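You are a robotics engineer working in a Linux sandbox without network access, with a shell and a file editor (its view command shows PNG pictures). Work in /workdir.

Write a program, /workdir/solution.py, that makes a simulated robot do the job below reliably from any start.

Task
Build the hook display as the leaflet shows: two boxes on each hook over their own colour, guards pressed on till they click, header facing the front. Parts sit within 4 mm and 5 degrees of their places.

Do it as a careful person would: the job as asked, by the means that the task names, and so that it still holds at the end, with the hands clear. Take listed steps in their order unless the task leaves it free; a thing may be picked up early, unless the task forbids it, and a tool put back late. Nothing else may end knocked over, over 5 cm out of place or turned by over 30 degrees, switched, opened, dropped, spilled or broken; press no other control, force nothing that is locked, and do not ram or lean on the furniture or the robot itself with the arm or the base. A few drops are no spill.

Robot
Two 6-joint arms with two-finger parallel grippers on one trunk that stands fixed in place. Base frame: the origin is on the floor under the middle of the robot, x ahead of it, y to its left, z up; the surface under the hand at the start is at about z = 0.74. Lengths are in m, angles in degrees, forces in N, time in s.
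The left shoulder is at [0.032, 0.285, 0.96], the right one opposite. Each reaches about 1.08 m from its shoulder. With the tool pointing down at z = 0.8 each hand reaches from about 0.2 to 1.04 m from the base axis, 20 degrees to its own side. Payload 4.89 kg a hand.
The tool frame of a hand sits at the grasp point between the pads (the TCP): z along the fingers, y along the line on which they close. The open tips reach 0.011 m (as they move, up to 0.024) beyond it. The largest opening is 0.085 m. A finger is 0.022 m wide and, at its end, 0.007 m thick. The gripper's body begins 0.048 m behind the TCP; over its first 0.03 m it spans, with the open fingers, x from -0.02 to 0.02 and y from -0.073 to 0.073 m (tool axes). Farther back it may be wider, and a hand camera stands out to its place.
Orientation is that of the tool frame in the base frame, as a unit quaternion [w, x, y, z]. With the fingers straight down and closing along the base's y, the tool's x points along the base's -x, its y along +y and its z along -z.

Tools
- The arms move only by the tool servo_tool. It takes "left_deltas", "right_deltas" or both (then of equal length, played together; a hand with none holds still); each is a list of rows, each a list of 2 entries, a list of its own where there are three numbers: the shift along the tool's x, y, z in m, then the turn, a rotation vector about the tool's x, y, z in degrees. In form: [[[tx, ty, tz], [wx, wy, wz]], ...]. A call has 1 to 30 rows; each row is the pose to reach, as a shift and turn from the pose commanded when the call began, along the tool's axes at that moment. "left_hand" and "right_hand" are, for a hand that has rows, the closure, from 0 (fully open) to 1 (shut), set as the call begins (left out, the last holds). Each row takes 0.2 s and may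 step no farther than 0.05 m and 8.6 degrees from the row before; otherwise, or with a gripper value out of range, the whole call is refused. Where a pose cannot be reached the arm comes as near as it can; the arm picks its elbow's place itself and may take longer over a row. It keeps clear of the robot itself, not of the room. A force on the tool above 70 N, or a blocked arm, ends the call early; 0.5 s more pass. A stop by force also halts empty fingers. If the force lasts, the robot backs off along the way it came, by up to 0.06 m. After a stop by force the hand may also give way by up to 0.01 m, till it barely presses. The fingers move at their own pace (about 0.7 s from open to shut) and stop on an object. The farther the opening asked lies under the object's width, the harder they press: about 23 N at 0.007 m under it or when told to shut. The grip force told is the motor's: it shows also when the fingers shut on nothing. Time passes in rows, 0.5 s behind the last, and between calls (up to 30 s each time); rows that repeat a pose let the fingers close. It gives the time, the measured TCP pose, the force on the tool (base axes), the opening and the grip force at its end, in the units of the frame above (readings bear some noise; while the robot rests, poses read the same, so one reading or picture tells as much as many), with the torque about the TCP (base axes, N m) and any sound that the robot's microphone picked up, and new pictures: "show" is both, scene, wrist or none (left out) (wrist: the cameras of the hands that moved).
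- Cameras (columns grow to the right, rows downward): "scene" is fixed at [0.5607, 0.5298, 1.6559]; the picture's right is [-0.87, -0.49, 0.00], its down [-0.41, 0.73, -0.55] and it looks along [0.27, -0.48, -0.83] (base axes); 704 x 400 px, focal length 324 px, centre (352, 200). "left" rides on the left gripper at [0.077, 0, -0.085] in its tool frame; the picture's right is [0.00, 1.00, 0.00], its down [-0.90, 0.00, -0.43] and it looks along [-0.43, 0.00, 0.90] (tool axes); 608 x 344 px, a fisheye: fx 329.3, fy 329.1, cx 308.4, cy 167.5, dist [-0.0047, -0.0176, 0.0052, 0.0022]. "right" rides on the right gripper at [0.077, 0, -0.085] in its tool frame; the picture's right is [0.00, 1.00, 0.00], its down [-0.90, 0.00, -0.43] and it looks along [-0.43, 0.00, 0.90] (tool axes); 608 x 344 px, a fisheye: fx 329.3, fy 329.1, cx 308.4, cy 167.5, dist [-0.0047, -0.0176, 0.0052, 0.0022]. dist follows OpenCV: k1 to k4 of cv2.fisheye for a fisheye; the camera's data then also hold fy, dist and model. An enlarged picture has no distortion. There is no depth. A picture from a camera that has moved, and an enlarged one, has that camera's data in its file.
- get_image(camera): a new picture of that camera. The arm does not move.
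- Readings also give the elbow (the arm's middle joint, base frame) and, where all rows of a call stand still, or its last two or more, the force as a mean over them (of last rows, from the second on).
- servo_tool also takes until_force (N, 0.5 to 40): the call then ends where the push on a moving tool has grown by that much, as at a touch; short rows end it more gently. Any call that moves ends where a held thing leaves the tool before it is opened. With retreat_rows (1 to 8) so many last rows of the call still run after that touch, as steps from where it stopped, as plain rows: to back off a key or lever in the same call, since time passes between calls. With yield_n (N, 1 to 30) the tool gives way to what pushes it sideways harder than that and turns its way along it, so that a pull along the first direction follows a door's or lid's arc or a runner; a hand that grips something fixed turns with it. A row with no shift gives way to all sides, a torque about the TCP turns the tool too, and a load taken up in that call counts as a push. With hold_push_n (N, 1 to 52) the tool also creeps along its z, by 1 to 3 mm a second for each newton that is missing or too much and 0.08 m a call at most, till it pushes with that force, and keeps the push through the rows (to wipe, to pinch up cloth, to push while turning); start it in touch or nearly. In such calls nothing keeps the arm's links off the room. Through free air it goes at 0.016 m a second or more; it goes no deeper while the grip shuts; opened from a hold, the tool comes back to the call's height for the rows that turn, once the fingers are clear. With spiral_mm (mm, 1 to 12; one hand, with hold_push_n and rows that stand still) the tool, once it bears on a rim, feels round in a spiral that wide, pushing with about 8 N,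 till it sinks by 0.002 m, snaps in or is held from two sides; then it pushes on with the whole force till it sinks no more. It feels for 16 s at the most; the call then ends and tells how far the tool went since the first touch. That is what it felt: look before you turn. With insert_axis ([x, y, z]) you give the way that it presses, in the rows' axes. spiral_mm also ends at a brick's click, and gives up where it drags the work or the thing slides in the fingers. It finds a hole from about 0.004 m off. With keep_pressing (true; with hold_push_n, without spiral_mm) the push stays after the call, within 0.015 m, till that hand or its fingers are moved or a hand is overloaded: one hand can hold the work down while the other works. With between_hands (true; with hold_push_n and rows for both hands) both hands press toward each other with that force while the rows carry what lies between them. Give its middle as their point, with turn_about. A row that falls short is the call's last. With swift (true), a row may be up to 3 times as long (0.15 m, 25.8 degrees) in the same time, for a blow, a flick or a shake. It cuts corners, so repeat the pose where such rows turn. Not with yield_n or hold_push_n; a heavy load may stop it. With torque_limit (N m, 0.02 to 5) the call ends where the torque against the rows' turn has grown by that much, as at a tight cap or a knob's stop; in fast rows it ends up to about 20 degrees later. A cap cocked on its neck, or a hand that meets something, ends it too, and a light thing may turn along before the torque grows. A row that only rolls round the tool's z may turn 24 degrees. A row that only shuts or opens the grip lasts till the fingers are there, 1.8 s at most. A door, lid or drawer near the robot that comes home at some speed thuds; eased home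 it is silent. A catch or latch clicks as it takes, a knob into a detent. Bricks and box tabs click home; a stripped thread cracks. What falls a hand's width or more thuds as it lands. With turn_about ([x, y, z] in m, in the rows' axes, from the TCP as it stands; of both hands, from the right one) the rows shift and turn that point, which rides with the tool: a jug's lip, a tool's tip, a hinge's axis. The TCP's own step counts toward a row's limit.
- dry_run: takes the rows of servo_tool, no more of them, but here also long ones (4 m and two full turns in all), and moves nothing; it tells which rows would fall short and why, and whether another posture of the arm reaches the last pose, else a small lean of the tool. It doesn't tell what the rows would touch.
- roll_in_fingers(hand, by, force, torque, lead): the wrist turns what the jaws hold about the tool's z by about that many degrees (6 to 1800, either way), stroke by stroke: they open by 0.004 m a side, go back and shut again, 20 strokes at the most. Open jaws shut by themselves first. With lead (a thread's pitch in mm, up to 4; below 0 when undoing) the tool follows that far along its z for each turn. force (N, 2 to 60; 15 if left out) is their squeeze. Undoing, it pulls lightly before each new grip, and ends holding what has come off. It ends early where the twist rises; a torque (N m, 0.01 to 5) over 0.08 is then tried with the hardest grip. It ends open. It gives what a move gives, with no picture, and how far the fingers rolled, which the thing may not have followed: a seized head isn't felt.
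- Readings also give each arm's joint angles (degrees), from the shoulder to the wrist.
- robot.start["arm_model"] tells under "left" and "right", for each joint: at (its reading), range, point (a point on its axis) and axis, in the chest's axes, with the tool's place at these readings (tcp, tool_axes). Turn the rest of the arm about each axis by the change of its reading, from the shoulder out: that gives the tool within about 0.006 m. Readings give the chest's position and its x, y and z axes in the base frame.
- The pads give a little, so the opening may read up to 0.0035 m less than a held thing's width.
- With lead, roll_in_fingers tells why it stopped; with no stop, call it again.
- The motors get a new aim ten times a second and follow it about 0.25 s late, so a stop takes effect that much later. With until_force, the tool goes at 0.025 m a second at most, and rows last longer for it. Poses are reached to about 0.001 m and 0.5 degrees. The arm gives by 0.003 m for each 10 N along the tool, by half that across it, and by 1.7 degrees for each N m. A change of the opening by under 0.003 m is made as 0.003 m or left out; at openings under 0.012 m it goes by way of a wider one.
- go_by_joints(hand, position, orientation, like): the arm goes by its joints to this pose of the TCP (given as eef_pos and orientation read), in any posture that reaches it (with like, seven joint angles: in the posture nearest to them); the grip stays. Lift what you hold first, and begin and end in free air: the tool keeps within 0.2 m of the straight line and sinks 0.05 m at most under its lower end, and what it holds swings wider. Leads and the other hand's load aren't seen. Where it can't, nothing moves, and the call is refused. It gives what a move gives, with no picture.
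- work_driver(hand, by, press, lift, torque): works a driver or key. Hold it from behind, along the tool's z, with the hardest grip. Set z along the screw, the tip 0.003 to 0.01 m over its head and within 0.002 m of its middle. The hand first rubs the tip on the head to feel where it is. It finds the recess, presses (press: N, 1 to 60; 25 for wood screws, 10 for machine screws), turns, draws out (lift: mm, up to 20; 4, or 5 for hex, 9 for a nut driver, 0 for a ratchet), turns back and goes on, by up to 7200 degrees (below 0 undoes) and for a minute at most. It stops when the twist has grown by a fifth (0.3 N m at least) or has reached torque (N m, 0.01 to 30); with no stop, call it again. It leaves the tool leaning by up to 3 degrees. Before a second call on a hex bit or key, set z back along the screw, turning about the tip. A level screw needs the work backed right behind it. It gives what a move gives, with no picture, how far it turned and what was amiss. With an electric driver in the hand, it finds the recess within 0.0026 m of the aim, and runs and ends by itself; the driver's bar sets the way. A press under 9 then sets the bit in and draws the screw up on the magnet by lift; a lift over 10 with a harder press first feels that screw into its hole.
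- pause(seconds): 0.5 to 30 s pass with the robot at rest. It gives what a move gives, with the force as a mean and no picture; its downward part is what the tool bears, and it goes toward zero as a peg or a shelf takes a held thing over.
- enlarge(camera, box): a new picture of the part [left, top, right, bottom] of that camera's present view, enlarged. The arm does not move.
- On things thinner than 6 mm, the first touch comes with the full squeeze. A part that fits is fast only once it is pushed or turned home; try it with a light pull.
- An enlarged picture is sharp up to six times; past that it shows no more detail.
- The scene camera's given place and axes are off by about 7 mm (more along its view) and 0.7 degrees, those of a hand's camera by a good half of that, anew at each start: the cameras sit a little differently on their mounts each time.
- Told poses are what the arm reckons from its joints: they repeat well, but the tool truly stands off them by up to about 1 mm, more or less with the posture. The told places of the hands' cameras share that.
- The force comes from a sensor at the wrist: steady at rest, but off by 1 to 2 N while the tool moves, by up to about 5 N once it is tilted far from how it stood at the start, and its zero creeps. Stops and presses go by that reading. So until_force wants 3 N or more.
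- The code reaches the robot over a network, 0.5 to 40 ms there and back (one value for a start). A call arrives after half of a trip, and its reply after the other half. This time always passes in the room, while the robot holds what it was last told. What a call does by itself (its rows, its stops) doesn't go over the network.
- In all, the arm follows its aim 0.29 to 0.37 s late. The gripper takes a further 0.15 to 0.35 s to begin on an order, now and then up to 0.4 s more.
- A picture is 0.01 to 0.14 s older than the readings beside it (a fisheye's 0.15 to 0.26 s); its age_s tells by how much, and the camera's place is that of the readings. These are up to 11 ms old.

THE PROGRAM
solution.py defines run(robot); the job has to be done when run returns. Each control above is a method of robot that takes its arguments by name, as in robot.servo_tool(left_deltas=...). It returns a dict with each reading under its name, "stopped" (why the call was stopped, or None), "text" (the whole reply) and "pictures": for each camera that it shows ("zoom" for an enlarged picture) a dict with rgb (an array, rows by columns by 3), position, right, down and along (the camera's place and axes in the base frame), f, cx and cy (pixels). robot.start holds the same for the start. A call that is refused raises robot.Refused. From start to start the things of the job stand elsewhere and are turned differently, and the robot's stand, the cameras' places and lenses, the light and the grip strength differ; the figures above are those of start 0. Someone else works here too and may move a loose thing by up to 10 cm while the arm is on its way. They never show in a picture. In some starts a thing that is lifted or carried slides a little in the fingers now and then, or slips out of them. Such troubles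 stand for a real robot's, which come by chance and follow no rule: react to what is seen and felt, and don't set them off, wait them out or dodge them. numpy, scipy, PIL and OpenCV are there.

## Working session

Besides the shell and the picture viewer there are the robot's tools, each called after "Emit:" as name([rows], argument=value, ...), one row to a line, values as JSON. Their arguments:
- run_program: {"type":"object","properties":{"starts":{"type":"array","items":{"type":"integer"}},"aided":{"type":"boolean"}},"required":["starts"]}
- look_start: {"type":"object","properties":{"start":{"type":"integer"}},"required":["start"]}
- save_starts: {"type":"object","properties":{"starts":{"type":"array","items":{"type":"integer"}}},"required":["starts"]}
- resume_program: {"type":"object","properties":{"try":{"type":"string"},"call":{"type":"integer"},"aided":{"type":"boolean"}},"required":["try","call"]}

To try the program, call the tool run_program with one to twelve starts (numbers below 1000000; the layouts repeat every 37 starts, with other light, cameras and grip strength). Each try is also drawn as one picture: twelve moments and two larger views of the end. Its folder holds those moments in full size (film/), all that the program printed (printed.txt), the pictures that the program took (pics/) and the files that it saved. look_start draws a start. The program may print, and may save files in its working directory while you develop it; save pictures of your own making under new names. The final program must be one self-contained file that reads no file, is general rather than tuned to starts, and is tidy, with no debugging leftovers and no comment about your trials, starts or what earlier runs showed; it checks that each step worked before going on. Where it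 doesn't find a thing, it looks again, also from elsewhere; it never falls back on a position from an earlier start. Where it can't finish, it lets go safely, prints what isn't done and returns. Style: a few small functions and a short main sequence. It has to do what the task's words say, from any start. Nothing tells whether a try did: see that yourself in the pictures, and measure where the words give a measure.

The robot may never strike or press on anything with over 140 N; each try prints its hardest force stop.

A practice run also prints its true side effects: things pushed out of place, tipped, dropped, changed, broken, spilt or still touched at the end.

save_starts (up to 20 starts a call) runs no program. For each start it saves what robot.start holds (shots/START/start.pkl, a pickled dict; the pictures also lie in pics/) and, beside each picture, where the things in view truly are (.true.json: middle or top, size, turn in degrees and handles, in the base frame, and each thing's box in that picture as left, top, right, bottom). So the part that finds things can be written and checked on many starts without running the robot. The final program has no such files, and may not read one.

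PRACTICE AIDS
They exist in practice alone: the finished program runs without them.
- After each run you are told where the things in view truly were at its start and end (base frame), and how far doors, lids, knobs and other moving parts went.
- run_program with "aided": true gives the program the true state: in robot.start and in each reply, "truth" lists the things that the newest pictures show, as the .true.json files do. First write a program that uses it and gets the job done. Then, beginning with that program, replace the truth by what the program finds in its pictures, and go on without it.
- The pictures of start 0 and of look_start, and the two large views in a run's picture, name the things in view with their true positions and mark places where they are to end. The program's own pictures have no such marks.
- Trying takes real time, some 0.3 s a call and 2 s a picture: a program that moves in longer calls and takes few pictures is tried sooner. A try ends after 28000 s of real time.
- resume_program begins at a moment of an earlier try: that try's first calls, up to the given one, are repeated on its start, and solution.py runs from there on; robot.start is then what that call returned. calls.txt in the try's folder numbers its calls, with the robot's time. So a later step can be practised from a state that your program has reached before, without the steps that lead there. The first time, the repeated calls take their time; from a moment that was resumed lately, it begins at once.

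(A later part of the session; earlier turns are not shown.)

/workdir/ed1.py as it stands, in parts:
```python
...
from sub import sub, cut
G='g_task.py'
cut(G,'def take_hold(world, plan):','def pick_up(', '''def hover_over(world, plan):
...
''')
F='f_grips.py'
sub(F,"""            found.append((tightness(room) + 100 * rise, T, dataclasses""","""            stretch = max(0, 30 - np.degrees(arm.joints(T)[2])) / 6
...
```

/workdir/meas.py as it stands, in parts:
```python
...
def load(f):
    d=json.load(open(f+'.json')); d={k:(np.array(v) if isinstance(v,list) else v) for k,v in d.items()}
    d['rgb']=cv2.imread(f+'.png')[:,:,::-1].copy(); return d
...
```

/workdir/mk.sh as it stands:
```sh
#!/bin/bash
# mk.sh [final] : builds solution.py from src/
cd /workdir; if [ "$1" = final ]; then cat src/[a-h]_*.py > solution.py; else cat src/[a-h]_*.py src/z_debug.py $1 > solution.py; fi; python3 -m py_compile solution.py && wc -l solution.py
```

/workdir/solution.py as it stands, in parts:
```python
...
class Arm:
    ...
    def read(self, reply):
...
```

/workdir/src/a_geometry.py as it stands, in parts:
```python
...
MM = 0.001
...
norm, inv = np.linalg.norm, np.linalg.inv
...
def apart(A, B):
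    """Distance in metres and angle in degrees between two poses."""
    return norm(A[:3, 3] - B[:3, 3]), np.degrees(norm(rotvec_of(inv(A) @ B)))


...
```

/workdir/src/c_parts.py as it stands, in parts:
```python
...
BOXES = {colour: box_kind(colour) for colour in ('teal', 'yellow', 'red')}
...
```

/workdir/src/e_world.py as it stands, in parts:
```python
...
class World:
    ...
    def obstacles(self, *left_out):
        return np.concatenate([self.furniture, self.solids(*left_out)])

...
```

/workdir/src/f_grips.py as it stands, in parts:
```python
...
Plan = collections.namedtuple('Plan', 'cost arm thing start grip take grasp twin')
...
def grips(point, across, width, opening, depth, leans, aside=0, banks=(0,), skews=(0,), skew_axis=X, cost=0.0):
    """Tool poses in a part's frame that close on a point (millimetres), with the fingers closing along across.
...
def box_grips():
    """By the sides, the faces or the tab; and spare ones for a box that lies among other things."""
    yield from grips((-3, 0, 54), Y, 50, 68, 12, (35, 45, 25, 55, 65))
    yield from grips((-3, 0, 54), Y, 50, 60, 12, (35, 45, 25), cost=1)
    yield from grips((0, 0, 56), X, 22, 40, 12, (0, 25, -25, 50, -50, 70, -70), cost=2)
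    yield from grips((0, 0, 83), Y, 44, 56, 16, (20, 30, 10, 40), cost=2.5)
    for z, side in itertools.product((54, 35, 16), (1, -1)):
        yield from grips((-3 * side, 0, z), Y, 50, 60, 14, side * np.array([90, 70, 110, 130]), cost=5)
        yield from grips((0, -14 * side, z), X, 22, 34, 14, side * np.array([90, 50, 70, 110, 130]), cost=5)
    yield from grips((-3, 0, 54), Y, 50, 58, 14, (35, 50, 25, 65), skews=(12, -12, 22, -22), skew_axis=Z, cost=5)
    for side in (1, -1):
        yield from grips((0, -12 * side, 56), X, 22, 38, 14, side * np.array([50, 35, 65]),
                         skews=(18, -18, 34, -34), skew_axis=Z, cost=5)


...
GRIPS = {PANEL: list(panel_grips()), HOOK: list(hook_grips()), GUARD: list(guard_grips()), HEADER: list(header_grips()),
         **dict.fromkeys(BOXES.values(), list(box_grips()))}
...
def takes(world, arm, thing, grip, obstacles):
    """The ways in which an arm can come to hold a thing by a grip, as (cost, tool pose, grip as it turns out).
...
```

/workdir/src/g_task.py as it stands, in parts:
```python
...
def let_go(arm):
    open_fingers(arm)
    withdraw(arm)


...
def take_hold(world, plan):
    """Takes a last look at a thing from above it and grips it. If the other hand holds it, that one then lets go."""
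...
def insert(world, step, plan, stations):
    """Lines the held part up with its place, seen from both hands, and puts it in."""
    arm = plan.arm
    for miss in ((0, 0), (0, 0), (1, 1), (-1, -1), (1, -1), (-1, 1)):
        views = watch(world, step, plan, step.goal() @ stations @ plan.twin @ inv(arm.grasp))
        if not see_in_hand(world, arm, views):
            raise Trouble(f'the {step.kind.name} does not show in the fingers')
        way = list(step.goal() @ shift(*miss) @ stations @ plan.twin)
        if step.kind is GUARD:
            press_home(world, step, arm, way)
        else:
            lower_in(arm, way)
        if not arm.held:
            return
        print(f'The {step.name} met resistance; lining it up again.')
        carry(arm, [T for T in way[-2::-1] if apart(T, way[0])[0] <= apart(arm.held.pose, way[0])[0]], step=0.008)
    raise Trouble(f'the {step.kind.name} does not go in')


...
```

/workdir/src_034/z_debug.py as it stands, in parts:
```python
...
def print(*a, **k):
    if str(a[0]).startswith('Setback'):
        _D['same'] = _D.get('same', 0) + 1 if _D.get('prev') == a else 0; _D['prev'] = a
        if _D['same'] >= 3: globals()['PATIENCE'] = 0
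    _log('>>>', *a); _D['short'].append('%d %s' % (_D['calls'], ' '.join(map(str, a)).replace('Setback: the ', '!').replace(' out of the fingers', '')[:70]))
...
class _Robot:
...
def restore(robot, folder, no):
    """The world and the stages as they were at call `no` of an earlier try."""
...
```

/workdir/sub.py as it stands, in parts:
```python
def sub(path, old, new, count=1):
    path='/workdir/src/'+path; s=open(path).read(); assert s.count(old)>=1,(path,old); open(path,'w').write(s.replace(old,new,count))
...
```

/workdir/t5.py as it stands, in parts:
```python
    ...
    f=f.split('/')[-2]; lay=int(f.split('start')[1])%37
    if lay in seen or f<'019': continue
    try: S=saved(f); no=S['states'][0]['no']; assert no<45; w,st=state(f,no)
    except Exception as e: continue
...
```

Emit:
run_program(starts=[1030,2001,3005,4010,5012,6005])

```text
start 1030: the program ran to its end; ended at 667 s after 341 calls; force stops 0; side effects: none; picture: runs/038_start1030/film.png
truly, at the start (base frame, m): peg panel middle [1.042, -0.371, 0.835], turned -120.0 degrees; header sign middle [0.812, 0.268, 0.768], turned -89.0 degrees; display hook middle [0.824, -0.367, 0.779], turned -91.0 degrees; lens wipes box middle [0.745, 0.174, 0.787], turned 128.0 degrees; lens wipes box middle [0.89, 0.311, 0.787], turned -28.0 degrees; display hook middle [0.823, -0.417, 0.779], turned -91.0 degrees; shoe wipes box middle [0.735, 0.247, 0.787], turned -109.0 degrees; shoe wipes box middle [0.854, 0.095, 0.787], turned -73.0 degrees; display hook middle [0.823, -0.467, 0.779], turned -91.0 degrees; stain wipes box middle [0.739, 0.089, 0.787], turned -125.0 degrees; stain wipes box middle [0.924, 0.22, 0.787], turned 146.0 degrees; tip guard middle [0.718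, -0.257, 0.75], turned -72.0 degrees; tip guard middle [0.707, -0.294, 0.75], turned -99.0 degrees; tip guard middle [0.72, -0.463, 0.75], turned -61.0 degrees; night pad pack middle [0.466, 0.814, 0.85], turned -1.0 degrees; night pad pack middle [0.597, 0.814, 0.85], turned -1.0 degrees
truly, at the end (base frame, m): peg panel middle [0.884, -0.1, 0.845], turned -90.0 degrees; header sign middle [0.883, -0.1, 0.949], turned -90.0 degrees; display hook middle [0.845, -0.023, 0.895], turned -90.0 degrees; lens wipes box middle [0.831, -0.023, 0.847], turned 90.0 degrees; lens wipes box middle [0.856, -0.023, 0.847], turned -90.0 degrees; display hook middle [0.845, -0.1, 0.895], turned -90.0 degrees; shoe wipes box middle [0.831, -0.1, 0.847], turned -90.0 degrees; shoe wipes box middle [0.858, -0.1, 0.847], turned -90.0 degrees; display hook middle [0.845, -0.175, 0.895], turned -90.0 degrees; stain wipes box middle [0.833, -0.175, 0.847], turned -90.0 degrees; stain wipes box middle [0.858, -0.175, 0.847], turned 90.0 degrees; tip guard middle [0.801, -0.023, 0.883], turned -91.0 degrees; tip guard middle [0.801, -0.1, 0.883], turned -90.0 degrees; tip guard middle [0.802, -0.175, 0.883], turned -92.0 degrees; night pad pack middle [0.65, 0.812, 1.117], turned 1.0 degrees
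The display is built.

start 2001: the program ran to its end; ended at 646 s after 340 calls; force stops 0; side effects: none; picture: runs/038_start2001/film.png
truly, at the start (base frame, m): peg panel middle [1.006, -0.336, 0.835], turned -64.0 degrees; header sign middle [0.948, 0.099, 0.768], turned -97.0 degrees; display hook middle [0.776, -0.278, 0.779], turned -66.0 degrees; lens wipes box middle [0.66, 0.263, 0.787], turned -111.0 degrees; lens wipes box middle [0.811, 0.332, 0.787], turned -101.0 degrees; display hook middle [0.796, -0.324, 0.779], turned -66.0 degrees; shoe wipes box middle [0.659, 0.353, 0.787], turned 162.0 degrees; shoe wipes box middle [0.778, 0.177, 0.787], turned -109.0 degrees; display hook middle [0.816, -0.369, 0.779], turned -66.0 degrees; stain wipes box middle [0.852, 0.145, 0.787], turned -98.0 degrees; stain wipes box middle [0.703, 0.174, 0.787], turned 34.0 degrees; tip guard middle [0.676, -0.175, 0.75], turned -69.0 degrees; tip guard middle [0.635, -0.208, 0.75], turned -64.0 degrees; tip guard middle [0.675, -0.336, 0.75], turned -144.0 degrees; display foot middle [0.795, -0.05, 0.763], turned -90.0 degrees; hook rest middle [0.822, -0.312, 0.768], turned -66.0 degrees
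truly, at the end (base frame, m): peg panel middle [0.834, -0.05, 0.845], turned -90.0 degrees; header sign middle [0.833, -0.05, 0.949], turned -90.0 degrees; display hook middle [0.795, 0.027, 0.895], turned -90.0 degrees; lens wipes box middle [0.806, 0.027, 0.847], turned -90.0 degrees; lens wipes box middle [0.781, 0.027, 0.847], turned -90.0 degrees; display hook middle [0.795, -0.05, 0.895], turned -90.0 degrees; shoe wipes box middle [0.808, -0.05, 0.847], turned 90.0 degrees; shoe wipes box middle [0.78, -0.05, 0.847], turned -90.0 degrees; display hook middle [0.795, -0.125, 0.895], turned -90.0 degrees; stain wipes box middle [0.78, -0.125, 0.847], turned -90.0 degrees; stain wipes box middle [0.807, -0.125, 0.847], turned 90.0 degrees; tip guard middle [0.751, 0.027, 0.883], turned -95.0 degrees; tip guard middle [0.751, -0.05, 0.883], turned -91.0 degrees; tip guard middle [0.751, -0.125, 0.883], turned -89.0 degrees
The display is built.

start 3005: the program ran to its end; ended at 880 s after 440 calls; force stops 0; side effects: none; picture: runs/038_start3005/film.png
truly, at the start (base frame, m): peg panel middle [0.982, -0.465, 0.835], turned -77.0 degrees; header sign middle [0.874, 0.255, 0.768], turned -85.0 degrees; display hook middle [0.82, -0.339, 0.779], turned -101.0 degrees; lens wipes box middle [0.643, 0.059, 0.787], turned -65.0 degrees; lens wipes box middle [0.819, 0.213, 0.787], turned -113.0 degrees; display hook middle [0.811, -0.388, 0.779], turned -101.0 degrees; shoe wipes box middle [0.73, 0.254, 0.787], turned -101.0 degrees; shoe wipes box middle [0.874, 0.077, 0.787], turned 38.0 degrees; display hook middle [0.802, -0.437, 0.779], turned -101.0 degrees; stain wipes box middle [0.71, 0.037, 0.787], turned -117.0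 degrees; stain wipes box middle [0.808, 0.092, 0.787], turned 71.0 degrees; tip guard middle [0.654, -0.366, 0.75], turned -105.0 degrees; tip guard middle [0.719, -0.395, 0.75], turned -101.0 degrees; tip guard middle [0.683, -0.514, 0.75], turned -125.0 degrees; hook rest middle [0.839, -0.393, 0.768], turned -101.0 degrees; display foot middle [0.795, -0.15, 0.763], turned -90.0 degrees
truly, at the end (base frame, m): peg panel middle [0.834, -0.15, 0.845], turned -90.0 degrees; header sign middle [0.833, -0.149, 0.949], turned -90.0 degrees; display hook middle [0.795, -0.074, 0.895], turned -90.0 degrees; lens wipes box middle [0.805, -0.074, 0.847], turned -90.0 degrees; lens wipes box middle [0.782, -0.074, 0.847], turned -90.0 degrees; display hook middle [0.795, -0.151, 0.895], turned -90.0 degrees; shoe wipes box middle [0.806, -0.151, 0.847], turned -90.0 degrees; shoe wipes box middle [0.782, -0.151, 0.847], turned 90.0 degrees; display hook middle [0.795, -0.225, 0.895], turned -90.0 degrees; stain wipes box middle [0.806, -0.225, 0.847], turned -90.0 degrees; stain wipes box middle [0.781, -0.225, 0.847], turned 90.0 degrees; tip guard middle [0.751, -0.074, 0.883], turned -90.0 degrees; tip guard middle [0.751, -0.151, 0.883], turned -90.0 degrees; tip guard middle [0.751, -0.225, 0.883], turned -90.0 degrees; night pad pack middle [0.6, 0.762, 1.117], turned 1.0 degrees; night pad pack middle [0.73, 0.762, 1.117], turned 1.0 degrees
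The display is built.

start 4010: the program ran to its end; ended at 920 s after 451 calls; force stops 0; side effects: none; picture: runs/038_start4010/film.png
truly, at the start (base frame, m): peg panel middle [1.031, -0.394, 0.835], turned -60.0 degrees; header sign middle [0.937, 0.242, 0.768], turned 101.0 degrees; display hook middle [0.828, -0.33, 0.779], turned -78.0 degrees; lens wipes box middle [0.704, 0.201, 0.787], turned -106.0 degrees; lens wipes box middle [0.81, 0.272, 0.787], turned -98.0 degrees; display hook middle [0.838, -0.379, 0.779], turned -78.0 degrees; shoe wipes box middle [0.809, 0.176, 0.787], turned -108.0 degrees; shoe wipes box middle [0.926, 0.1, 0.787], turned 3.0 degrees; display hook middle [0.848, -0.427, 0.779], turned -78.0 degrees; stain wipes box middle [0.72, 0.114, 0.787], turned -83.0 degrees; stain wipes box middle [0.863, 0.131, 0.787], turned -109.0 degrees; tip guard middle [0.766, -0.275, 0.75], turned -62.0 degrees; tip guard middle [0.697, -0.332, 0.75], turned -108.0 degrees; tip guard middle [0.698, -0.39, 0.75], turned -84.0 degrees; hook rest middle [0.865, -0.373, 0.768], turned -78.0 degrees
truly, at the end (base frame, m): peg panel middle [0.884, -0.1, 0.845], turned -90.0 degrees; header sign middle [0.883, -0.099, 0.949], turned -90.0 degrees; display hook middle [0.845, -0.023, 0.895], turned -90.0 degrees; lens wipes box middle [0.833, -0.023, 0.847], turned -90.0 degrees; lens wipes box middle [0.858, -0.023, 0.847], turned -90.0 degrees; display hook middle [0.845, -0.099, 0.895], turned -90.0 degrees; shoe wipes box middle [0.858, -0.099, 0.847], turned -90.0 degrees; shoe wipes box middle [0.834, -0.099, 0.847], turned 90.0 degrees; display hook middle [0.845, -0.176, 0.895], turned -90.0 degrees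; stain wipes box middle [0.833, -0.176, 0.847], turned -90.0 degrees; stain wipes box middle [0.858, -0.176, 0.847], turned -90.0 degrees; tip guard middle [0.801, -0.023, 0.883], turned -92.0 degrees; tip guard middle [0.801, -0.099, 0.883], turned -90.0 degrees; tip guard middle [0.801, -0.176, 0.883], turned -91.0 degrees
Setback: the guard is not where it was.
Setback: the header is not where it was.
The display is built.

start 5012: the program ran to its end; ended at 755 s after 388 calls; force stops 0; side effects: none; picture: runs/038_start5012/film.png
truly, at the start (base frame, m): peg panel middle [1.022, -0.307, 0.835], turned -94.0 degrees; header sign middle [0.982, 0.309, 0.768], turned 103.0 degrees; display hook middle [0.894, -0.174, 0.779], turned -104.0 degrees; lens wipes box middle [0.791, 0.279, 0.787], turned 75.0 degrees; lens wipes box middle [0.828, 0.416, 0.787], turned -76.0 degrees; display hook middle [0.882, -0.223, 0.779], turned -104.0 degrees; shoe wipes box middle [0.718, 0.283, 0.787], turned -123.0 degrees; shoe wipes box middle [0.975, 0.162, 0.787], turned 28.0 degrees; display hook middle [0.87, -0.271, 0.779], turned -104.0 degrees; stain wipes box middle [0.88, 0.194, 0.787], turned -76.0 degrees; stain wipes box middle [0.905, 0.284, 0.787], turned -81.0 degrees; tip guard middle [0.783, -0.262, 0.75], turned -53.0 degrees; tip guard middle [0.775, -0.183, 0.75], turned -118.0 degrees; tip guard middle [0.698, -0.347, 0.75], turned -121.0 degrees; hook rest middle [0.909, -0.229, 0.768], turned -104.0 degrees; display foot middle [0.845, 0.0, 0.763], turned -90.0 degrees
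truly, at the end (base frame, m): peg panel middle [0.884, 0.0, 0.845], turned -90.0 degrees; header sign middle [0.884, 0.0, 0.949], turned -90.0 degrees; display hook middle [0.845, -0.076, 0.895], turned -90.0 degrees; lens wipes box middle [0.859, 0.076, 0.847], turned 90.0 degrees; lens wipes box middle [0.833, 0.076, 0.847], turned -90.0 degrees; display hook middle [0.845, 0.076, 0.895], turned -90.0 degrees; shoe wipes box middle [0.856, 0.0, 0.847], turned 90.0 degrees; shoe wipes box middle [0.833, 0.0, 0.847], turned 90.0 degrees; display hook middle [0.845, 0.0, 0.895], turned -90.0 degrees; stain wipes box middle [0.855, -0.076, 0.847], turned -90.0 degrees; stain wipes box middle [0.833, -0.076, 0.847], turned -90.0 degrees; tip guard middle [0.801, 0.0, 0.883], turned -92.0 degrees; tip guard middle [0.801, 0.076, 0.883], turned -89.0 degrees; tip guard middle [0.801, -0.076, 0.883], turned -90.0 degrees
Setback: the yellow box slipped out of the fingers.
The display is built.

start 6005: the program ran to its end; ended at 1759 s after 805 calls; force stops 0; side effects: none; picture: runs/038_start6005/film.png
truly, at the start (base frame, m): peg panel middle [0.95, -0.194, 0.835], turned -85.0 degrees; header sign middle [0.962, 0.297, 0.768], turned 145.0 degrees; display hook middle [0.8, -0.244, 0.779], turned -100.0 degrees; lens wipes box middle [0.746, 0.282, 0.787], turned -119.0 degrees; lens wipes box middle [0.765, 0.413, 0.787], turned -86.0 degrees; display hook middle [0.791, -0.294, 0.779], turned -100.0 degrees; shoe wipes box middle [0.671, 0.375, 0.787], turned -107.0 degrees; shoe wipes box middle [0.816, 0.178, 0.787], turned -75.0 degrees; display hook middle [0.783, -0.343, 0.779], turned -100.0 degrees; stain wipes box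 middle [0.666, 0.197, 0.787], turned -75.0 degrees; stain wipes box middle [0.821, 0.263, 0.787], turned -97.0 degrees; tip guard middle [0.646, -0.088, 0.75], turned -147.0 degrees; tip guard middle [0.727, -0.188, 0.75], turned -85.0 degrees; tip guard middle [0.655, -0.319, 0.75], turned 162.0 degrees; display foot middle [0.795, 0.0, 0.763], turned -90.0 degrees; hook rest middle [0.819, -0.298, 0.768], turned -100.0 degrees
truly, at the end (base frame, m): peg panel middle [0.834, 0.0, 0.845], turned -90.0 degrees; header sign middle [0.834, 0.001, 0.949], turned -90.0 degrees; display hook middle [0.795, 0.077, 0.895], turned -90.0 degrees; lens wipes box middle [0.808, 0.077, 0.847], turned -90.0 degrees; lens wipes box middle [0.783, 0.077, 0.847], turned -90.0 degrees; display hook middle [0.795, 0.001, 0.895], turned -90.0 degrees; shoe wipes box middle [0.809, 0.001, 0.847], turned -90.0 degrees; shoe wipes box middle [0.783, 0.001, 0.847], turned -90.0 degrees; display hook middle [0.795, -0.075, 0.895], turned -90.0 degrees; stain wipes box middle [0.807, -0.075, 0.847], turned -90.0 degrees; stain wipes box middle [0.785, -0.075, 0.847], turned -90.0 degrees; tip guard middle [0.751, 0.077, 0.883], turned -87.0 degrees; tip guard middle [0.751, 0.001, 0.883], turned -91.0 degrees; tip guard middle [0.751, -0.075, 0.883], turned 49.0 degrees
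Setback: the fingers shut at 53.3 mm instead of 50 mm.
Setback: the fingers shut at 53.6 mm instead of 50 mm.
Setback: the fingers shut at 53.3 mm instead of 50 mm.
Setback: the fingers shut at 53.3 mm instead of 50 mm.
Setback: the fingers shut at 53.6 mm instead of 50 mm.
Setback: the fingers shut at 53.3 mm instead of 50 mm.
Setback: the fingers shut at 53.3 mm instead of 50 mm.
Setback: the fingers shut at 53.3 mm instead of 50 mm.
Setback: the fingers shut at 53.3 mm instead of 50 mm.
Setback: the fingers shut at 53.3 mm instead of 50 mm.
The display is built.
```

```bash
cd /workdir && python3 - <<'E'
import glob,json,cv2,numpy as np
d='/workdir/runs/038_start6005/'
calls=[l.split() for l in open(d+'calls.txt')]
en=[(int(c[0]),float(c[1])) for c in calls if c[3]=='enlarge']
f=sorted(glob.glob(d+'pics/*_zoom.png'),key=lambda f:int(f.split('/')[-1].split('_')[0]))
print(len(en),len(f))
out=[]
for (no,t),p in zip(en,f):
    j=json.load(open(p[:-4]+'.json'))
    if 100<no<330: out.append('%d@%.0f(%.2f,%.2f,%.2f)'%(no,t,*j['position']))
print(' '.join(out))
E
```

```text
239 239
106@215(0.72,0.17,1.07) 107@215(0.67,-0.08,0.97) 112@223(0.72,0.17,1.07) 113@223(0.67,-0.07,0.99) 116@228(0.60,0.36,0.89) 125@246(0.61,0.08,0.89) 126@246(0.70,-0.17,1.01) 131@255(0.65,0.08,0.93) 132@255(0.70,-0.17,1.01) 135@261(0.52,0.42,0.89) 144@281(0.61,0.00,0.89) 145@281(0.71,-0.24,1.01) 150@291(0.66,0.00,0.93) 151@291(0.71,-0.24,1.01) 154@296(0.51,0.16,0.89) 163@314(0.61,-0.08,0.89) 164@314(0.71,-0.32,1.01) 169@324(0.66,-0.08,0.93) 170@324(0.70,-0.32,1.01) 173@331(0.58,0.40,0.83) 181@345(0.60,0.08,0.85) 182@345(0.70,-0.13,1.06) 187@353(0.61,0.08,0.88) 188@353(0.70,-0.13,1.06) 191@359(0.63,0.28,0.80) 199@374(0.61,-0.08,0.83) 200@374(0.70,-0.28,1.06) 205@383(0.61,-0.08,0.84) 206@383(0.70,-0.28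,1.06) 209@389(0.63,0.20,0.85) 219@407(0.69,-0.00,1.11) 222@416(0.89,0.46,1.11) 224@420(0.54,0.38,1.05) 227@426(0.70,0.02,1.11) 230@435(0.89,-0.44,1.11) 232@439(0.54,-0.36,1.05) 235@445(0.72,-0.28,1.05) 237@449(0.61,-0.05,1.15) 240@457(0.71,0.28,1.05) 242@461(0.60,0.05,1.15) 245@475(0.65,0.18,1.04) 247@478(0.67,0.02,1.00) 250@486(0.71,0.21,1.06) 252@490(0.71,0.36,0.99) 255@499(0.64,0.20,0.84) 265@516(0.66,0.26,1.16) 267@519(0.69,0.43,1.11) 269@524(0.60,0.09,1.11) 272@530(0.66,-0.24,1.16) 274@533(0.70,-0.42,1.11) 276@539(0.60,-0.08,1.11) 279@548(0.72,-0.28,1.05) 281@552(0.61,-0.05,1.15) 284@559(0.71,0.28,1.05) 286@563(0.61,0.05,1.15) 289@577(0.65,0.18,1.04) 291@582(0.82,0.01,1.04) 294@591(0.70,0.06,1.03) 296@598(0.86,0.34,1.04) 299@609(0.63,0.20,0.80) 309@627(0.69,0.00,1.11) 312@635(0.89,0.46,1.11) 314@639(0.54,0.38,1.05) 317@646(0.70,0.02,1.11) 320@654(0.89,-0.45,1.11) 322@658(0.54,-0.36,1.05) 325@664(0.72,-0.28,1.05) 327@668(0.61,-0.05,1.15)
```

View /workdir/runs/038_start6005/film.png

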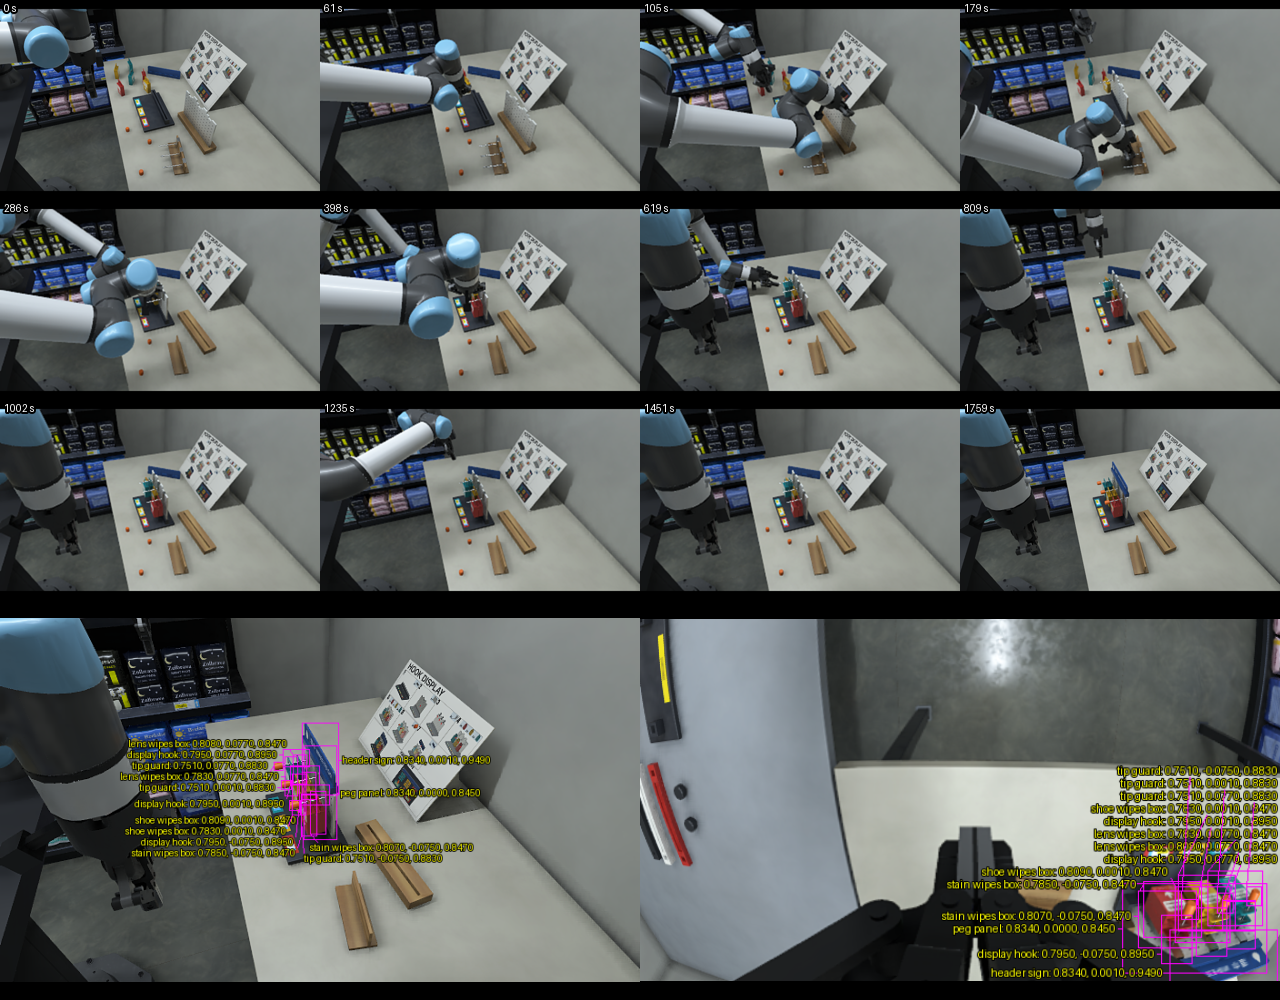

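```bash
cd /workdir && python3 - <<'E'
import glob,json,cv2,numpy as np
d='/workdir/runs/038_start6005/'
calls=[l.split() for l in open(d+'calls.txt')]
en=[(int(c[0]),float(c[1])) for c in calls if c[3]=='enlarge']
f=sorted(glob.glob(d+'pics/*_zoom.png'),key=lambda f:int(f.split('/')[-1].split('_')[0]))
P=dict(zip([e[0] for e in en],f)); low=[]
for no,t in en:
    j=json.load(open(P[no][:-4]+'.json'))
    if 200<no<720 and j['position'][2]<.97 and j['position'][1]>.1: low.append(no); print(no,t,np.round(j['position'],2),np.round(j['along'],2),end=' | ')
ims=[]
for no in (209,255,299,low[-1]):
    im=cv2.resize(cv2.imread(P[no]),(380,380),interpolation=cv2.INTER_AREA); cv2.putText(im,str(no),(5,28),0,1,(0,0,255),2); ims.append(im)
cv2.imwrite('v/m.png',np.hstack(ims))
E
echo; sed -n '209,217p' runs/038_start6005/calls.txt | awk '{printf "%s@%s ",$1,$2}'
```

```text
209 388.6 [0.63 0.2  0.85] [ 0.96 -0.12 -0.25] | 255 499.4 [0.64 0.2  0.84] [ 0.96 -0.12 -0.25] | 299 608.8 [0.63 0.2  0.8 ] [ 0.99 -0.15  0.01] | 340 706.8 [0.6  0.3  0.94] [ 0.8  -0.47 -0.37] | 345 719.7 [0.63 0.2  0.8 ] [ 0.99 -0.15  0.01] | 389 823.9 [0.64 0.2  0.85] [ 0.95 -0.16 -0.26] | 435 945.6 [0.63 0.2  0.8 ] [ 0.99 -0.17  0.01] | 474 1036.4 [0.6  0.3  0.95] [ 0.8  -0.47 -0.38] | 479 1048.5 [0.63 0.2  0.8 ] [ 0.98 -0.17  0.01] | 525 1157.6 [0.63 0.21 0.79] [ 0.98 -0.19  0.01] | 569 1264.6 [0.63 0.21 0.8 ] [ 0.98 -0.21  0.01] | 610 1361.5 [0.6  0.3  0.95] [ 0.8  -0.47 -0.38] | 615 1378.0 [0.63 0.21 0.8 ] [ 0.98 -0.21  0.01] | 659 1481.2 [0.79 0.3  0.91] [ 0.13 -0.76 -0.64] | 667 1492.3 [0.8  0.36 0.88] [-0.   -0.77 -0.64] | 674 1506.2 [0.61 0.25 0.79] [1.   0.   0.01] | 
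209@388.6 210@390.0 211@392.8 212@393.9 213@395.1 214@396.4 215@398.4 216@401.7 217@403.3 
```

View /workdir/v/m.png

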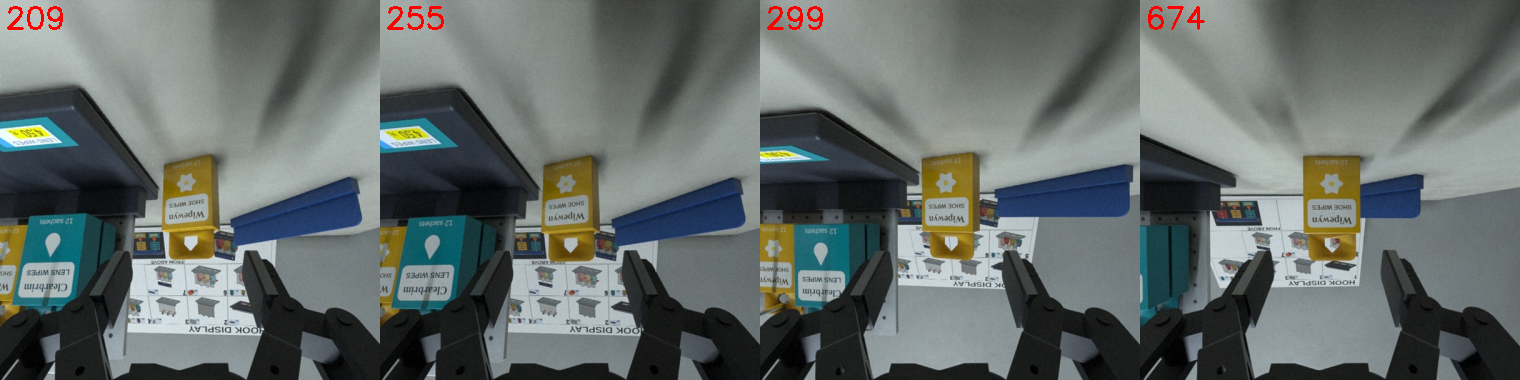

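```bash
cd /workdir && cat > exp5.py <<'E'

def run(robot):
    robot = _Robot(robot)
    S = pickle.load(open('/workdir/runs/037_start27/shots.pkl', 'rb'))
    w, stages = restore(robot, '037_start27', S['states'][0]['no'])
    boxes = [t for t in w.things if t.kind in BOXES.values()]
    for width, skew in ((22, 18), (22, 34), (50, 12), (22, 18), (22, 34)):
        G = [g for g in GRIPS[boxes[0].kind] if abs(g.width - width * MM) < 1e-6 and abs(apart(g.held, g.taken)[1] - skew) < 1]
        opts = [(c + g.cost, i, a, g, T) for i, t in enumerate(boxes) for g in G for a in w.arms for c, T, _ in takes(w, a, t, g, w.obstacles(t))]
        if not opts: builtins.print(width, skew, 'no way'); continue
        c, i, a, g, T = min(opts, key=lambda o: o[0]); t = boxes.pop(i)
        try:
            take_hold(w, Plan(c, a, t, t.pose, g, T, inv(g.held), None)); r = 'ok'
        except Trouble as e: r = str(e)
        builtins.print(width, skew, r, 'gap %.1f' % (a.gap * 1e3))
        if a.grip: let_go(a)
E
python3 - <<'E'
import pickle
print(pickle.load(open('/workdir/runs/037_start27/shots.pkl','rb'))['states'][0]['no'])
E
./mk.sh exp5.py
```

```text
35
2113 solution.py
```

Emit:
resume_program(try="037_start27", call=35, aided=true)

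```text
start 27: the program ran to its end; ended at 182 s after 43 calls; force stops 0; side effects: none; picture: runs/039_start27/film.png
truly, at the start (base frame, m): peg panel middle [1.048, -0.398, 0.835], turned -101.0 degrees; header sign middle [0.99, -0.023, 0.768], turned -68.0 degrees; display hook middle [0.898, -0.394, 0.779], turned -89.0 degrees; lens wipes box middle [0.766, 0.042, 0.787], turned -68.0 degrees; lens wipes box middle [0.838, 0.22, 0.787], turned -57.0 degrees; display hook middle [0.899, -0.444, 0.779], turned -89.0 degrees; shoe wipes box middle [0.7, 0.246, 0.787], turned -112.0 degrees; shoe wipes box middle [0.88, 0.077, 0.787], turned -129.0 degrees; display hook middle [0.9, -0.494, 0.779], turned -89.0 degrees; stain wipes box middle [0.633, 0.053, 0.787], turned -88.0 degrees; stain wipes box middle [0.82, 0.123, 0.787], turned -91.0 degrees; tip guard middle [0.822, -0.342, 0.75], turned -74.0 degrees; tip guard middle [0.793, -0.467, 0.75], turned -143.0 degrees; tip guard middle [0.811, -0.418, 0.75], turned -48.0 degrees; display foot middle [0.795, -0.15, 0.763], turned -90.0 degrees
truly, at the end (base frame, m): peg panel middle [1.048, -0.398, 0.835], turned -101.0 degrees; header sign middle [0.99, -0.023, 0.768], turned -68.0 degrees; display hook middle [0.898, -0.394, 0.779], turned -89.0 degrees; lens wipes box middle [0.77, 0.045, 0.787], turned -86.0 degrees; lens wipes box middle [0.831, 0.211, 0.787], turned -92.0 degrees; display hook middle [0.899, -0.444, 0.779], turned -89.0 degrees; shoe wipes box middle [0.701, 0.247, 0.787], turned -112.0 degrees; shoe wipes box middle [0.88, 0.077, 0.787], turned -129.0 degrees; display hook middle [0.9, -0.494, 0.779], turned -89.0 degrees; stain wipes box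 middle [0.637, 0.055, 0.787], turned -70.0 degrees; stain wipes box middle [0.82, 0.123, 0.787], turned -91.0 degrees; tip guard middle [0.822, -0.342, 0.75], turned -74.0 degrees; tip guard middle [0.793, -0.467, 0.75], turned -143.0 degrees; tip guard middle [0.811, -0.418, 0.75], turned -48.0 degrees; display foot middle [0.795, -0.15, 0.763], turned -90.0 degrees; hook display leaflet middle [1.167, 0.0, 0.873], turned -87.0 degrees
22 18 ok gap 21.5
22 34 ok gap 21.5
50 12 ok gap 49.9
22 18 ok gap 21.5
22 34 a teal box is not where it was gap 60.9
```

```bash
cd /workdir && cp final_035.py solution.py
```

```text
(no output)
```

```bash
cd /workdir && python3 - <<'E'
exec(open('sub.py').read())
sub('f_grips.py',"    yield from grips((-3, 0, 54), Y, 50, 58, 14, (35, 50, 25, 65), skews=(12, -12, 22, -22), skew_axis=Z, cost=5)\n","")
sub('g_task.py',"((0, 0), (0, 0), (1, 1), (-1, -1), (1, -1), (-1, 1))","((0, 0), (0, 0), (-2, -1), (2, 1), (-2, 1), (2, -1))")
E
./mk.sh final && diff final_035.py solution.py; cp solution.py final_040.py
sed -e 's/assert no<45/assert no<50/' -e "s/if lay in seen or f<'019'/if lay in seen or f<'019' or lay not in (11,20,23,31,27)/" t5.py > t5b.py && OMP_NUM_THREADS=1 timeout 400 python3 t5b.py; cmp solution.py final_040.py && ls runs | grep -E "start(7004|7013|7016|8000|9001|10002)$" | wc -l; python3 -c "print([s%37 for s in (7004,7013,7016,8000,9001,10002)])"
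```

```text
1964 solution.py
1162d1161
<     yield from grips((-3, 0, 54), Y, 50, 58, 14, (35, 50, 25, 65), skews=(12, -12, 22, -22), skew_axis=Z, cost=5)
1796c1795
<     for miss in ((0, 0), (0, 0), (1, 1), (-1, -1), (1, -1), (-1, 1)):
---
>     for miss in ((0, 0), (0, 0), (-2, -1), (2, 1), (-2, 1), (2, -1)):
31 037_start31 [] 0.2s
27 037_start27 [] 0.2s
23 033_start23 ['yellow box [155  63]->[ -50 -450] r c1.6'] 0.4s
20 033_start20 ['yellow box [129 122]->[-109 -479] r c6.7'] 0.6s
11 028_start85 [] 0.2s
0
[11, 20, 23, 8, 10, 12]
```

Emit:
run_program(starts=[7004,7013,7016,8000,9001,10002])

```text
start 7004: the program ran to its end; ended at 813 s after 416 calls; force stops 0; side effects: none; picture: runs/040_start7004/film.png
truly, at the start (base frame, m): peg panel middle [0.95, -0.194, 0.835], turned -85.0 degrees; header sign middle [0.962, 0.297, 0.768], turned 145.0 degrees; display hook middle [0.8, -0.244, 0.779], turned -100.0 degrees; lens wipes box middle [0.746, 0.282, 0.787], turned -119.0 degrees; lens wipes box middle [0.765, 0.413, 0.787], turned -86.0 degrees; display hook middle [0.791, -0.294, 0.779], turned -100.0 degrees; shoe wipes box middle [0.671, 0.375, 0.787], turned -107.0 degrees; shoe wipes box middle [0.816, 0.178, 0.787], turned -75.0 degrees; display hook middle [0.783, -0.343, 0.779], turned -100.0 degrees; stain wipes box middle [0.666, 0.197, 0.787], turned -75.0 degrees; stain wipes box middle [0.821, 0.263, 0.787], turned -97.0 degrees; tip guard middle [0.646, -0.088, 0.75], turned -147.0 degrees; tip guard middle [0.727, -0.188, 0.75], turned -85.0 degrees; tip guard middle [0.655, -0.319, 0.75], turned 162.0 degrees; display foot middle [0.795, 0.0, 0.763], turned -90.0 degrees
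truly, at the end (base frame, m): peg panel middle [0.834, 0.0, 0.845], turned -90.0 degrees; header sign middle [0.833, 0.0, 0.949], turned -90.0 degrees; display hook middle [0.795, 0.076, 0.895], turned -90.0 degrees; lens wipes box middle [0.807, 0.076, 0.847], turned -90.0 degrees; lens wipes box middle [0.784, 0.076, 0.847], turned -90.0 degrees; display hook middle [0.795, 0.0, 0.895], turned -90.0 degrees; shoe wipes box middle [0.807, 0.0, 0.847], turned -90.0 degrees; shoe wipes box middle [0.783, 0.0, 0.847], turned -90.0 degrees; display hook middle [0.795, -0.076, 0.895], turned -90.0 degrees; stain wipes box middle [0.804, -0.076, 0.847], turned -90.0 degrees; stain wipes box middle [0.781, -0.076, 0.847], turned -90.0 degrees; tip guard middle [0.751, 0.076, 0.883], turned -91.0 degrees; tip guard middle [0.751, 0.0, 0.883], turned -90.0 degrees; tip guard middle [0.751, -0.076, 0.883], turned 68.0 degrees
Setback: the fingers shut at 0.0 mm instead of 18 mm.
The display is built.

start 7013: the program ran to its end; ended at 824 s after 417 calls; force stops 0; side effects: none; picture: runs/040_start7013/film.png
truly, at the start (base frame, m): peg panel middle [0.98, -0.375, 0.835], turned -83.0 degrees; header sign middle [0.937, 0.198, 0.768], turned -94.0 degrees; display hook middle [0.824, -0.358, 0.779], turned -84.0 degrees; lens wipes box middle [0.703, 0.147, 0.787], turned -97.0 degrees; lens wipes box middle [0.766, 0.203, 0.787], turned -67.0 degrees; display hook middle [0.829, -0.408, 0.779], turned -84.0 degrees; shoe wipes box middle [0.822, 0.173, 0.787], turned 118.0 degrees; shoe wipes box middle [0.97, 0.018, 0.787], turned -128.0 degrees; display hook middle [0.834, -0.458, 0.779], turned -84.0 degrees; stain wipes box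 middle [0.678, -0.001, 0.787], turned -99.0 degrees; stain wipes box middle [0.889, 0.215, 0.787], turned -88.0 degrees; tip guard middle [0.683, -0.236, 0.75], turned -67.0 degrees; tip guard middle [0.875, -0.286, 0.75], turned -66.0 degrees; tip guard middle [0.679, -0.436, 0.75], turned -104.0 degrees; hook rest middle [0.857, -0.405, 0.768], turned -84.0 degrees; display foot middle [0.845, -0.1, 0.763], turned -90.0 degrees
truly, at the end (base frame, m): peg panel middle [0.884, -0.1, 0.845], turned -90.0 degrees; header sign middle [0.884, -0.1, 0.949], turned -90.0 degrees; display hook middle [0.845, -0.024, 0.895], turned -90.0 degrees; lens wipes box middle [0.833, -0.024, 0.847], turned -90.0 degrees; lens wipes box middle [0.857, -0.024, 0.847], turned -90.0 degrees; display hook middle [0.845, -0.1, 0.895], turned -90.0 degrees; shoe wipes box middle [0.856, -0.1, 0.847], turned 90.0 degrees; shoe wipes box middle [0.833, -0.1, 0.847], turned 90.0 degrees; display hook middle [0.845, -0.175, 0.895], turned -90.0 degrees; stain wipes box middle [0.858, -0.175, 0.847], turned -90.0 degrees; stain wipes box middle [0.833, -0.175, 0.847], turned -90.0 degrees; tip guard middle [0.801, -0.024, 0.883], turned -91.0 degrees; tip guard middle [0.801, -0.1, 0.883], turned -92.0 degrees; tip guard middle [0.801, -0.175, 0.883], turned -90.0 degrees
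Setback: the guard does not show in the fingers.
The display is built.

start 7016: the program ran to its end; ended at 904 s after 443 calls; force stops 0; side effects: none; picture: runs/040_start7016/film.png
truly, at the start (base frame, m): peg panel middle [1.054, -0.413, 0.835], turned -102.0 degrees; header sign middle [0.947, 0.225, 0.768], turned 101.0 degrees; display hook middle [0.904, -0.37, 0.779], turned -114.0 degrees; lens wipes box middle [0.781, 0.151, 0.787], turned 90.0 degrees; lens wipes box middle [0.856, 0.221, 0.787], turned -78.0 degrees; display hook middle [0.883, -0.416, 0.779], turned -114.0 degrees; shoe wipes box middle [0.808, 0.269, 0.787], turned -86.0 degrees; shoe wipes box middle [1.0, -0.087, 0.787], turned -78.0 degrees; display hook middle [0.863, -0.462, 0.779], turned -114.0 degrees; stain wipes box middle [0.72, 0.046, 0.787], turned -112.0 degrees; stain wipes box middle [0.994, 0.057, 0.787], turned -66.0 degrees; tip guard middle [0.728, -0.358, 0.75], turned 39.0 degrees; tip guard middle [0.775, -0.445, 0.75], turned -77.0 degrees; tip guard middle [0.693, -0.451, 0.75], turned -75.0 degrees
truly, at the end (base frame, m): peg panel middle [0.884, -0.15, 0.845], turned -90.0 degrees; header sign middle [0.883, -0.15, 0.949], turned -90.0 degrees; display hook middle [0.845, -0.073, 0.895], turned -90.0 degrees; lens wipes box middle [0.855, -0.074, 0.847], turned 90.0 degrees; lens wipes box middle [0.832, -0.074, 0.847], turned -90.0 degrees; display hook middle [0.845, -0.15, 0.895], turned -90.0 degrees; shoe wipes box middle [0.857, -0.15, 0.847], turned -90.0 degrees; shoe wipes box middle [0.831, -0.15, 0.847], turned -90.0 degrees; display hook middle [0.845, -0.226, 0.895], turned -90.0 degrees; stain wipes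 box middle [0.858, -0.226, 0.847], turned -90.0 degrees; stain wipes box middle [0.833, -0.226, 0.847], turned -90.0 degrees; tip guard middle [0.801, -0.074, 0.883], turned 91.0 degrees; tip guard middle [0.801, -0.15, 0.883], turned -91.0 degrees; tip guard middle [0.801, -0.226, 0.883], turned -92.0 degrees; night pad pack middle [0.466, 0.764, 0.85], turned -1.0 degrees
Setback: a yellow box is not where it was.
The display is built.

start 8000: the program ran to its end; ended at 966 s after 498 calls; force stops 0; side effects: none; picture: runs/040_start8000/film.png
truly, at the start (base frame, m): peg panel middle [0.982, -0.465, 0.835], turned -77.0 degrees; header sign middle [0.874, 0.255, 0.768], turned -85.0 degrees; display hook middle [0.82, -0.339, 0.779], turned -101.0 degrees; lens wipes box middle [0.643, 0.059, 0.787], turned -65.0 degrees; lens wipes box middle [0.819, 0.213, 0.787], turned -113.0 degrees; display hook middle [0.811, -0.388, 0.779], turned -101.0 degrees; shoe wipes box middle [0.73, 0.254, 0.787], turned -101.0 degrees; shoe wipes box middle [0.874, 0.077, 0.787], turned 38.0 degrees; display hook middle [0.802, -0.437, 0.779], turned -101.0 degrees; stain wipes box middle [0.71, 0.037, 0.787], turned -117.0 degrees; stain wipes box middle [0.808, 0.092, 0.787], turned 71.0 degrees; tip guard middle [0.654, -0.366, 0.75], turned -105.0 degrees; tip guard middle [0.719, -0.395, 0.75], turned -101.0 degrees; tip guard middle [0.683, -0.514, 0.75], turned -125.0 degrees
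truly, at the end (base frame, m): peg panel middle [0.834, -0.15, 0.845], turned -90.0 degrees; header sign middle [0.833, -0.149, 0.949], turned -90.0 degrees; display hook middle [0.795, -0.073, 0.895], turned -90.0 degrees; lens wipes box middle [0.806, -0.073, 0.847], turned -90.0 degrees; lens wipes box middle [0.781, -0.073, 0.847], turned -90.0 degrees; display hook middle [0.795, -0.15, 0.895], turned -90.0 degrees; shoe wipes box middle [0.807, -0.15, 0.847], turned -90.0 degrees; shoe wipes box middle [0.783, -0.15, 0.847], turned 90.0 degrees; display hook middle [0.795, -0.226, 0.895], turned -90.0 degrees; stain wipes box middle [0.805, -0.226, 0.847], turned -90.0 degrees; stain wipes box middle [0.783, -0.226, 0.847], turned 90.0 degrees; tip guard middle [0.751, -0.073, 0.883], turned -90.0 degrees; tip guard middle [0.751, -0.15, 0.883], turned -90.0 degrees; tip guard middle [0.751, -0.226, 0.883], turned -90.0 degrees; night pad pack middle [0.547, 0.764, 0.85], turned -1.0 degrees; night pad pack middle [0.416, 0.764, 0.85], turned -1.0 degrees
The display is built.

start 9001: the program ran to its end; ended at 767 s after 398 calls; force stops 0; side effects: none; picture: runs/040_start9001/film.png
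truly, at the start (base frame, m): peg panel middle [1.012, -0.323, 0.835], turned -88.0 degrees; header sign middle [1.003, -0.048, 0.768], turned 84.0 degrees; display hook middle [0.879, -0.295, 0.779], turned -118.0 degrees; lens wipes box middle [0.825, 0.152, 0.787], turned -90.0 degrees; lens wipes box middle [0.845, 0.265, 0.787], turned -51.0 degrees; display hook middle [0.855, -0.339, 0.779], turned -118.0 degrees; shoe wipes box middle [0.72, 0.319, 0.787], turned -88.0 degrees; shoe wipes box middle [0.916, 0.125, 0.787], turned -118.0 degrees; display hook middle [0.832, -0.383, 0.779], turned -118.0 degrees; stain wipes box middle [0.763, 0.107, 0.787], turned -76.0 degrees; stain wipes box middle [0.916, 0.209, 0.787], turned -84.0 degrees; tip guard middle [0.7, -0.244, 0.75], turned -55.0 degrees; tip guard middle [0.748, -0.321, 0.75], turned -120.0 degrees; tip guard middle [0.758, -0.446, 0.75], turned 49.0 degrees
truly, at the end (base frame, m): peg panel middle [0.884, -0.1, 0.845], turned -90.0 degrees; header sign middle [0.884, -0.1, 0.949], turned -90.0 degrees; display hook middle [0.845, -0.176, 0.895], turned -90.0 degrees; lens wipes box middle [0.855, -0.023, 0.847], turned -90.0 degrees; lens wipes box middle [0.832, -0.023, 0.847], turned -90.0 degrees; display hook middle [0.845, -0.023, 0.895], turned -90.0 degrees; shoe wipes box middle [0.859, -0.099, 0.847], turned -90.0 degrees; shoe wipes box middle [0.834, -0.099, 0.847], turned -90.0 degrees; display hook middle [0.845, -0.099, 0.895], turned -90.0 degrees; stain wipes box middle [0.857, -0.176, 0.847], turned -90.0 degrees; stain wipes box middle [0.831, -0.176, 0.847], turned -90.0 degrees; tip guard middle [0.801, -0.023, 0.883], turned -91.0 degrees; tip guard middle [0.802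, -0.099, 0.883], turned -90.0 degrees; tip guard middle [0.802, -0.176, 0.883], turned 90.0 degrees
The display is built.

start 10002: the program ran to its end; ended at 1051 s after 513 calls; force stops 0; side effects: none; picture: runs/040_start10002/film.png
truly, at the start (base frame, m): peg panel middle [1.002, -0.33, 0.835], turned -87.0 degrees; header sign middle [0.978, -0.066, 0.768], turned -89.0 degrees; display hook middle [0.802, -0.304, 0.779], turned -87.0 degrees; lens wipes box middle [0.667, 0.182, 0.787], turned -73.0 degrees; lens wipes box middle [0.743, 0.242, 0.787], turned -58.0 degrees; display hook middle [0.804, -0.354, 0.779], turned -87.0 degrees; shoe wipes box middle [0.706, 0.372, 0.787], turned -54.0 degrees; shoe wipes box middle [0.945, 0.09, 0.787], turned 2.0 degrees; display hook middle [0.807, -0.404, 0.779], turned -87.0 degrees; stain wipes box middle [0.675, 0.06, 0.787], turned -104.0 degrees; stain wipes box middle [0.823, 0.292, 0.787], turned -57.0 degrees; tip guard middle [0.722, -0.208, 0.75], turned -113.0 degrees; tip guard middle [0.703, -0.32, 0.75], turned -97.0 degrees; tip guard middle [0.696, -0.42, 0.75], turned -125.0 degrees; display foot middle [0.795, -0.05, 0.763], turned -90.0 degrees
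truly, at the end (base frame, m): peg panel middle [0.834, -0.05, 0.845], turned -90.0 degrees; header sign middle [0.833, -0.05, 0.949], turned -90.0 degrees; display hook middle [0.795, 0.027, 0.895], turned -90.0 degrees; lens wipes box middle [0.806, 0.027, 0.847], turned -90.0 degrees; lens wipes box middle [0.78, 0.027, 0.847], turned -90.0 degrees; display hook middle [0.795, -0.05, 0.895], turned -90.0 degrees; shoe wipes box middle [0.781, -0.05, 0.847], turned -90.0 degrees; shoe wipes box middle [0.807, -0.05, 0.847], turned 90.0 degrees; display hook middle [0.795, -0.125, 0.895], turned -90.0 degrees; stain wipes box middle [0.806, -0.125, 0.847], turned -90.0 degrees; stain wipes box middle [0.783, -0.125, 0.847], turned -90.0 degrees; tip guard middle [0.751, 0.027, 0.883], turned -89.0 degrees; tip guard middle [0.751, -0.05, 0.883], turned -94.0 degrees; tip guard middle [0.751, -0.125, 0.883], turned -90.0 degrees
Setback: the guard is not where it was.
Setback: the fingers shut at 0.0 mm instead of 18 mm.
The display is built.
```

```bash
cd /workdir && cmp solution.py final_040.py && cmp solution.py runs/040_start7004/solution.py && echo "same file as run 040"; ls runs | grep -E "start(20011|31337|45678|52001|67890|78123)$" | wc -l
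```

```text
same file as run 040
0
```

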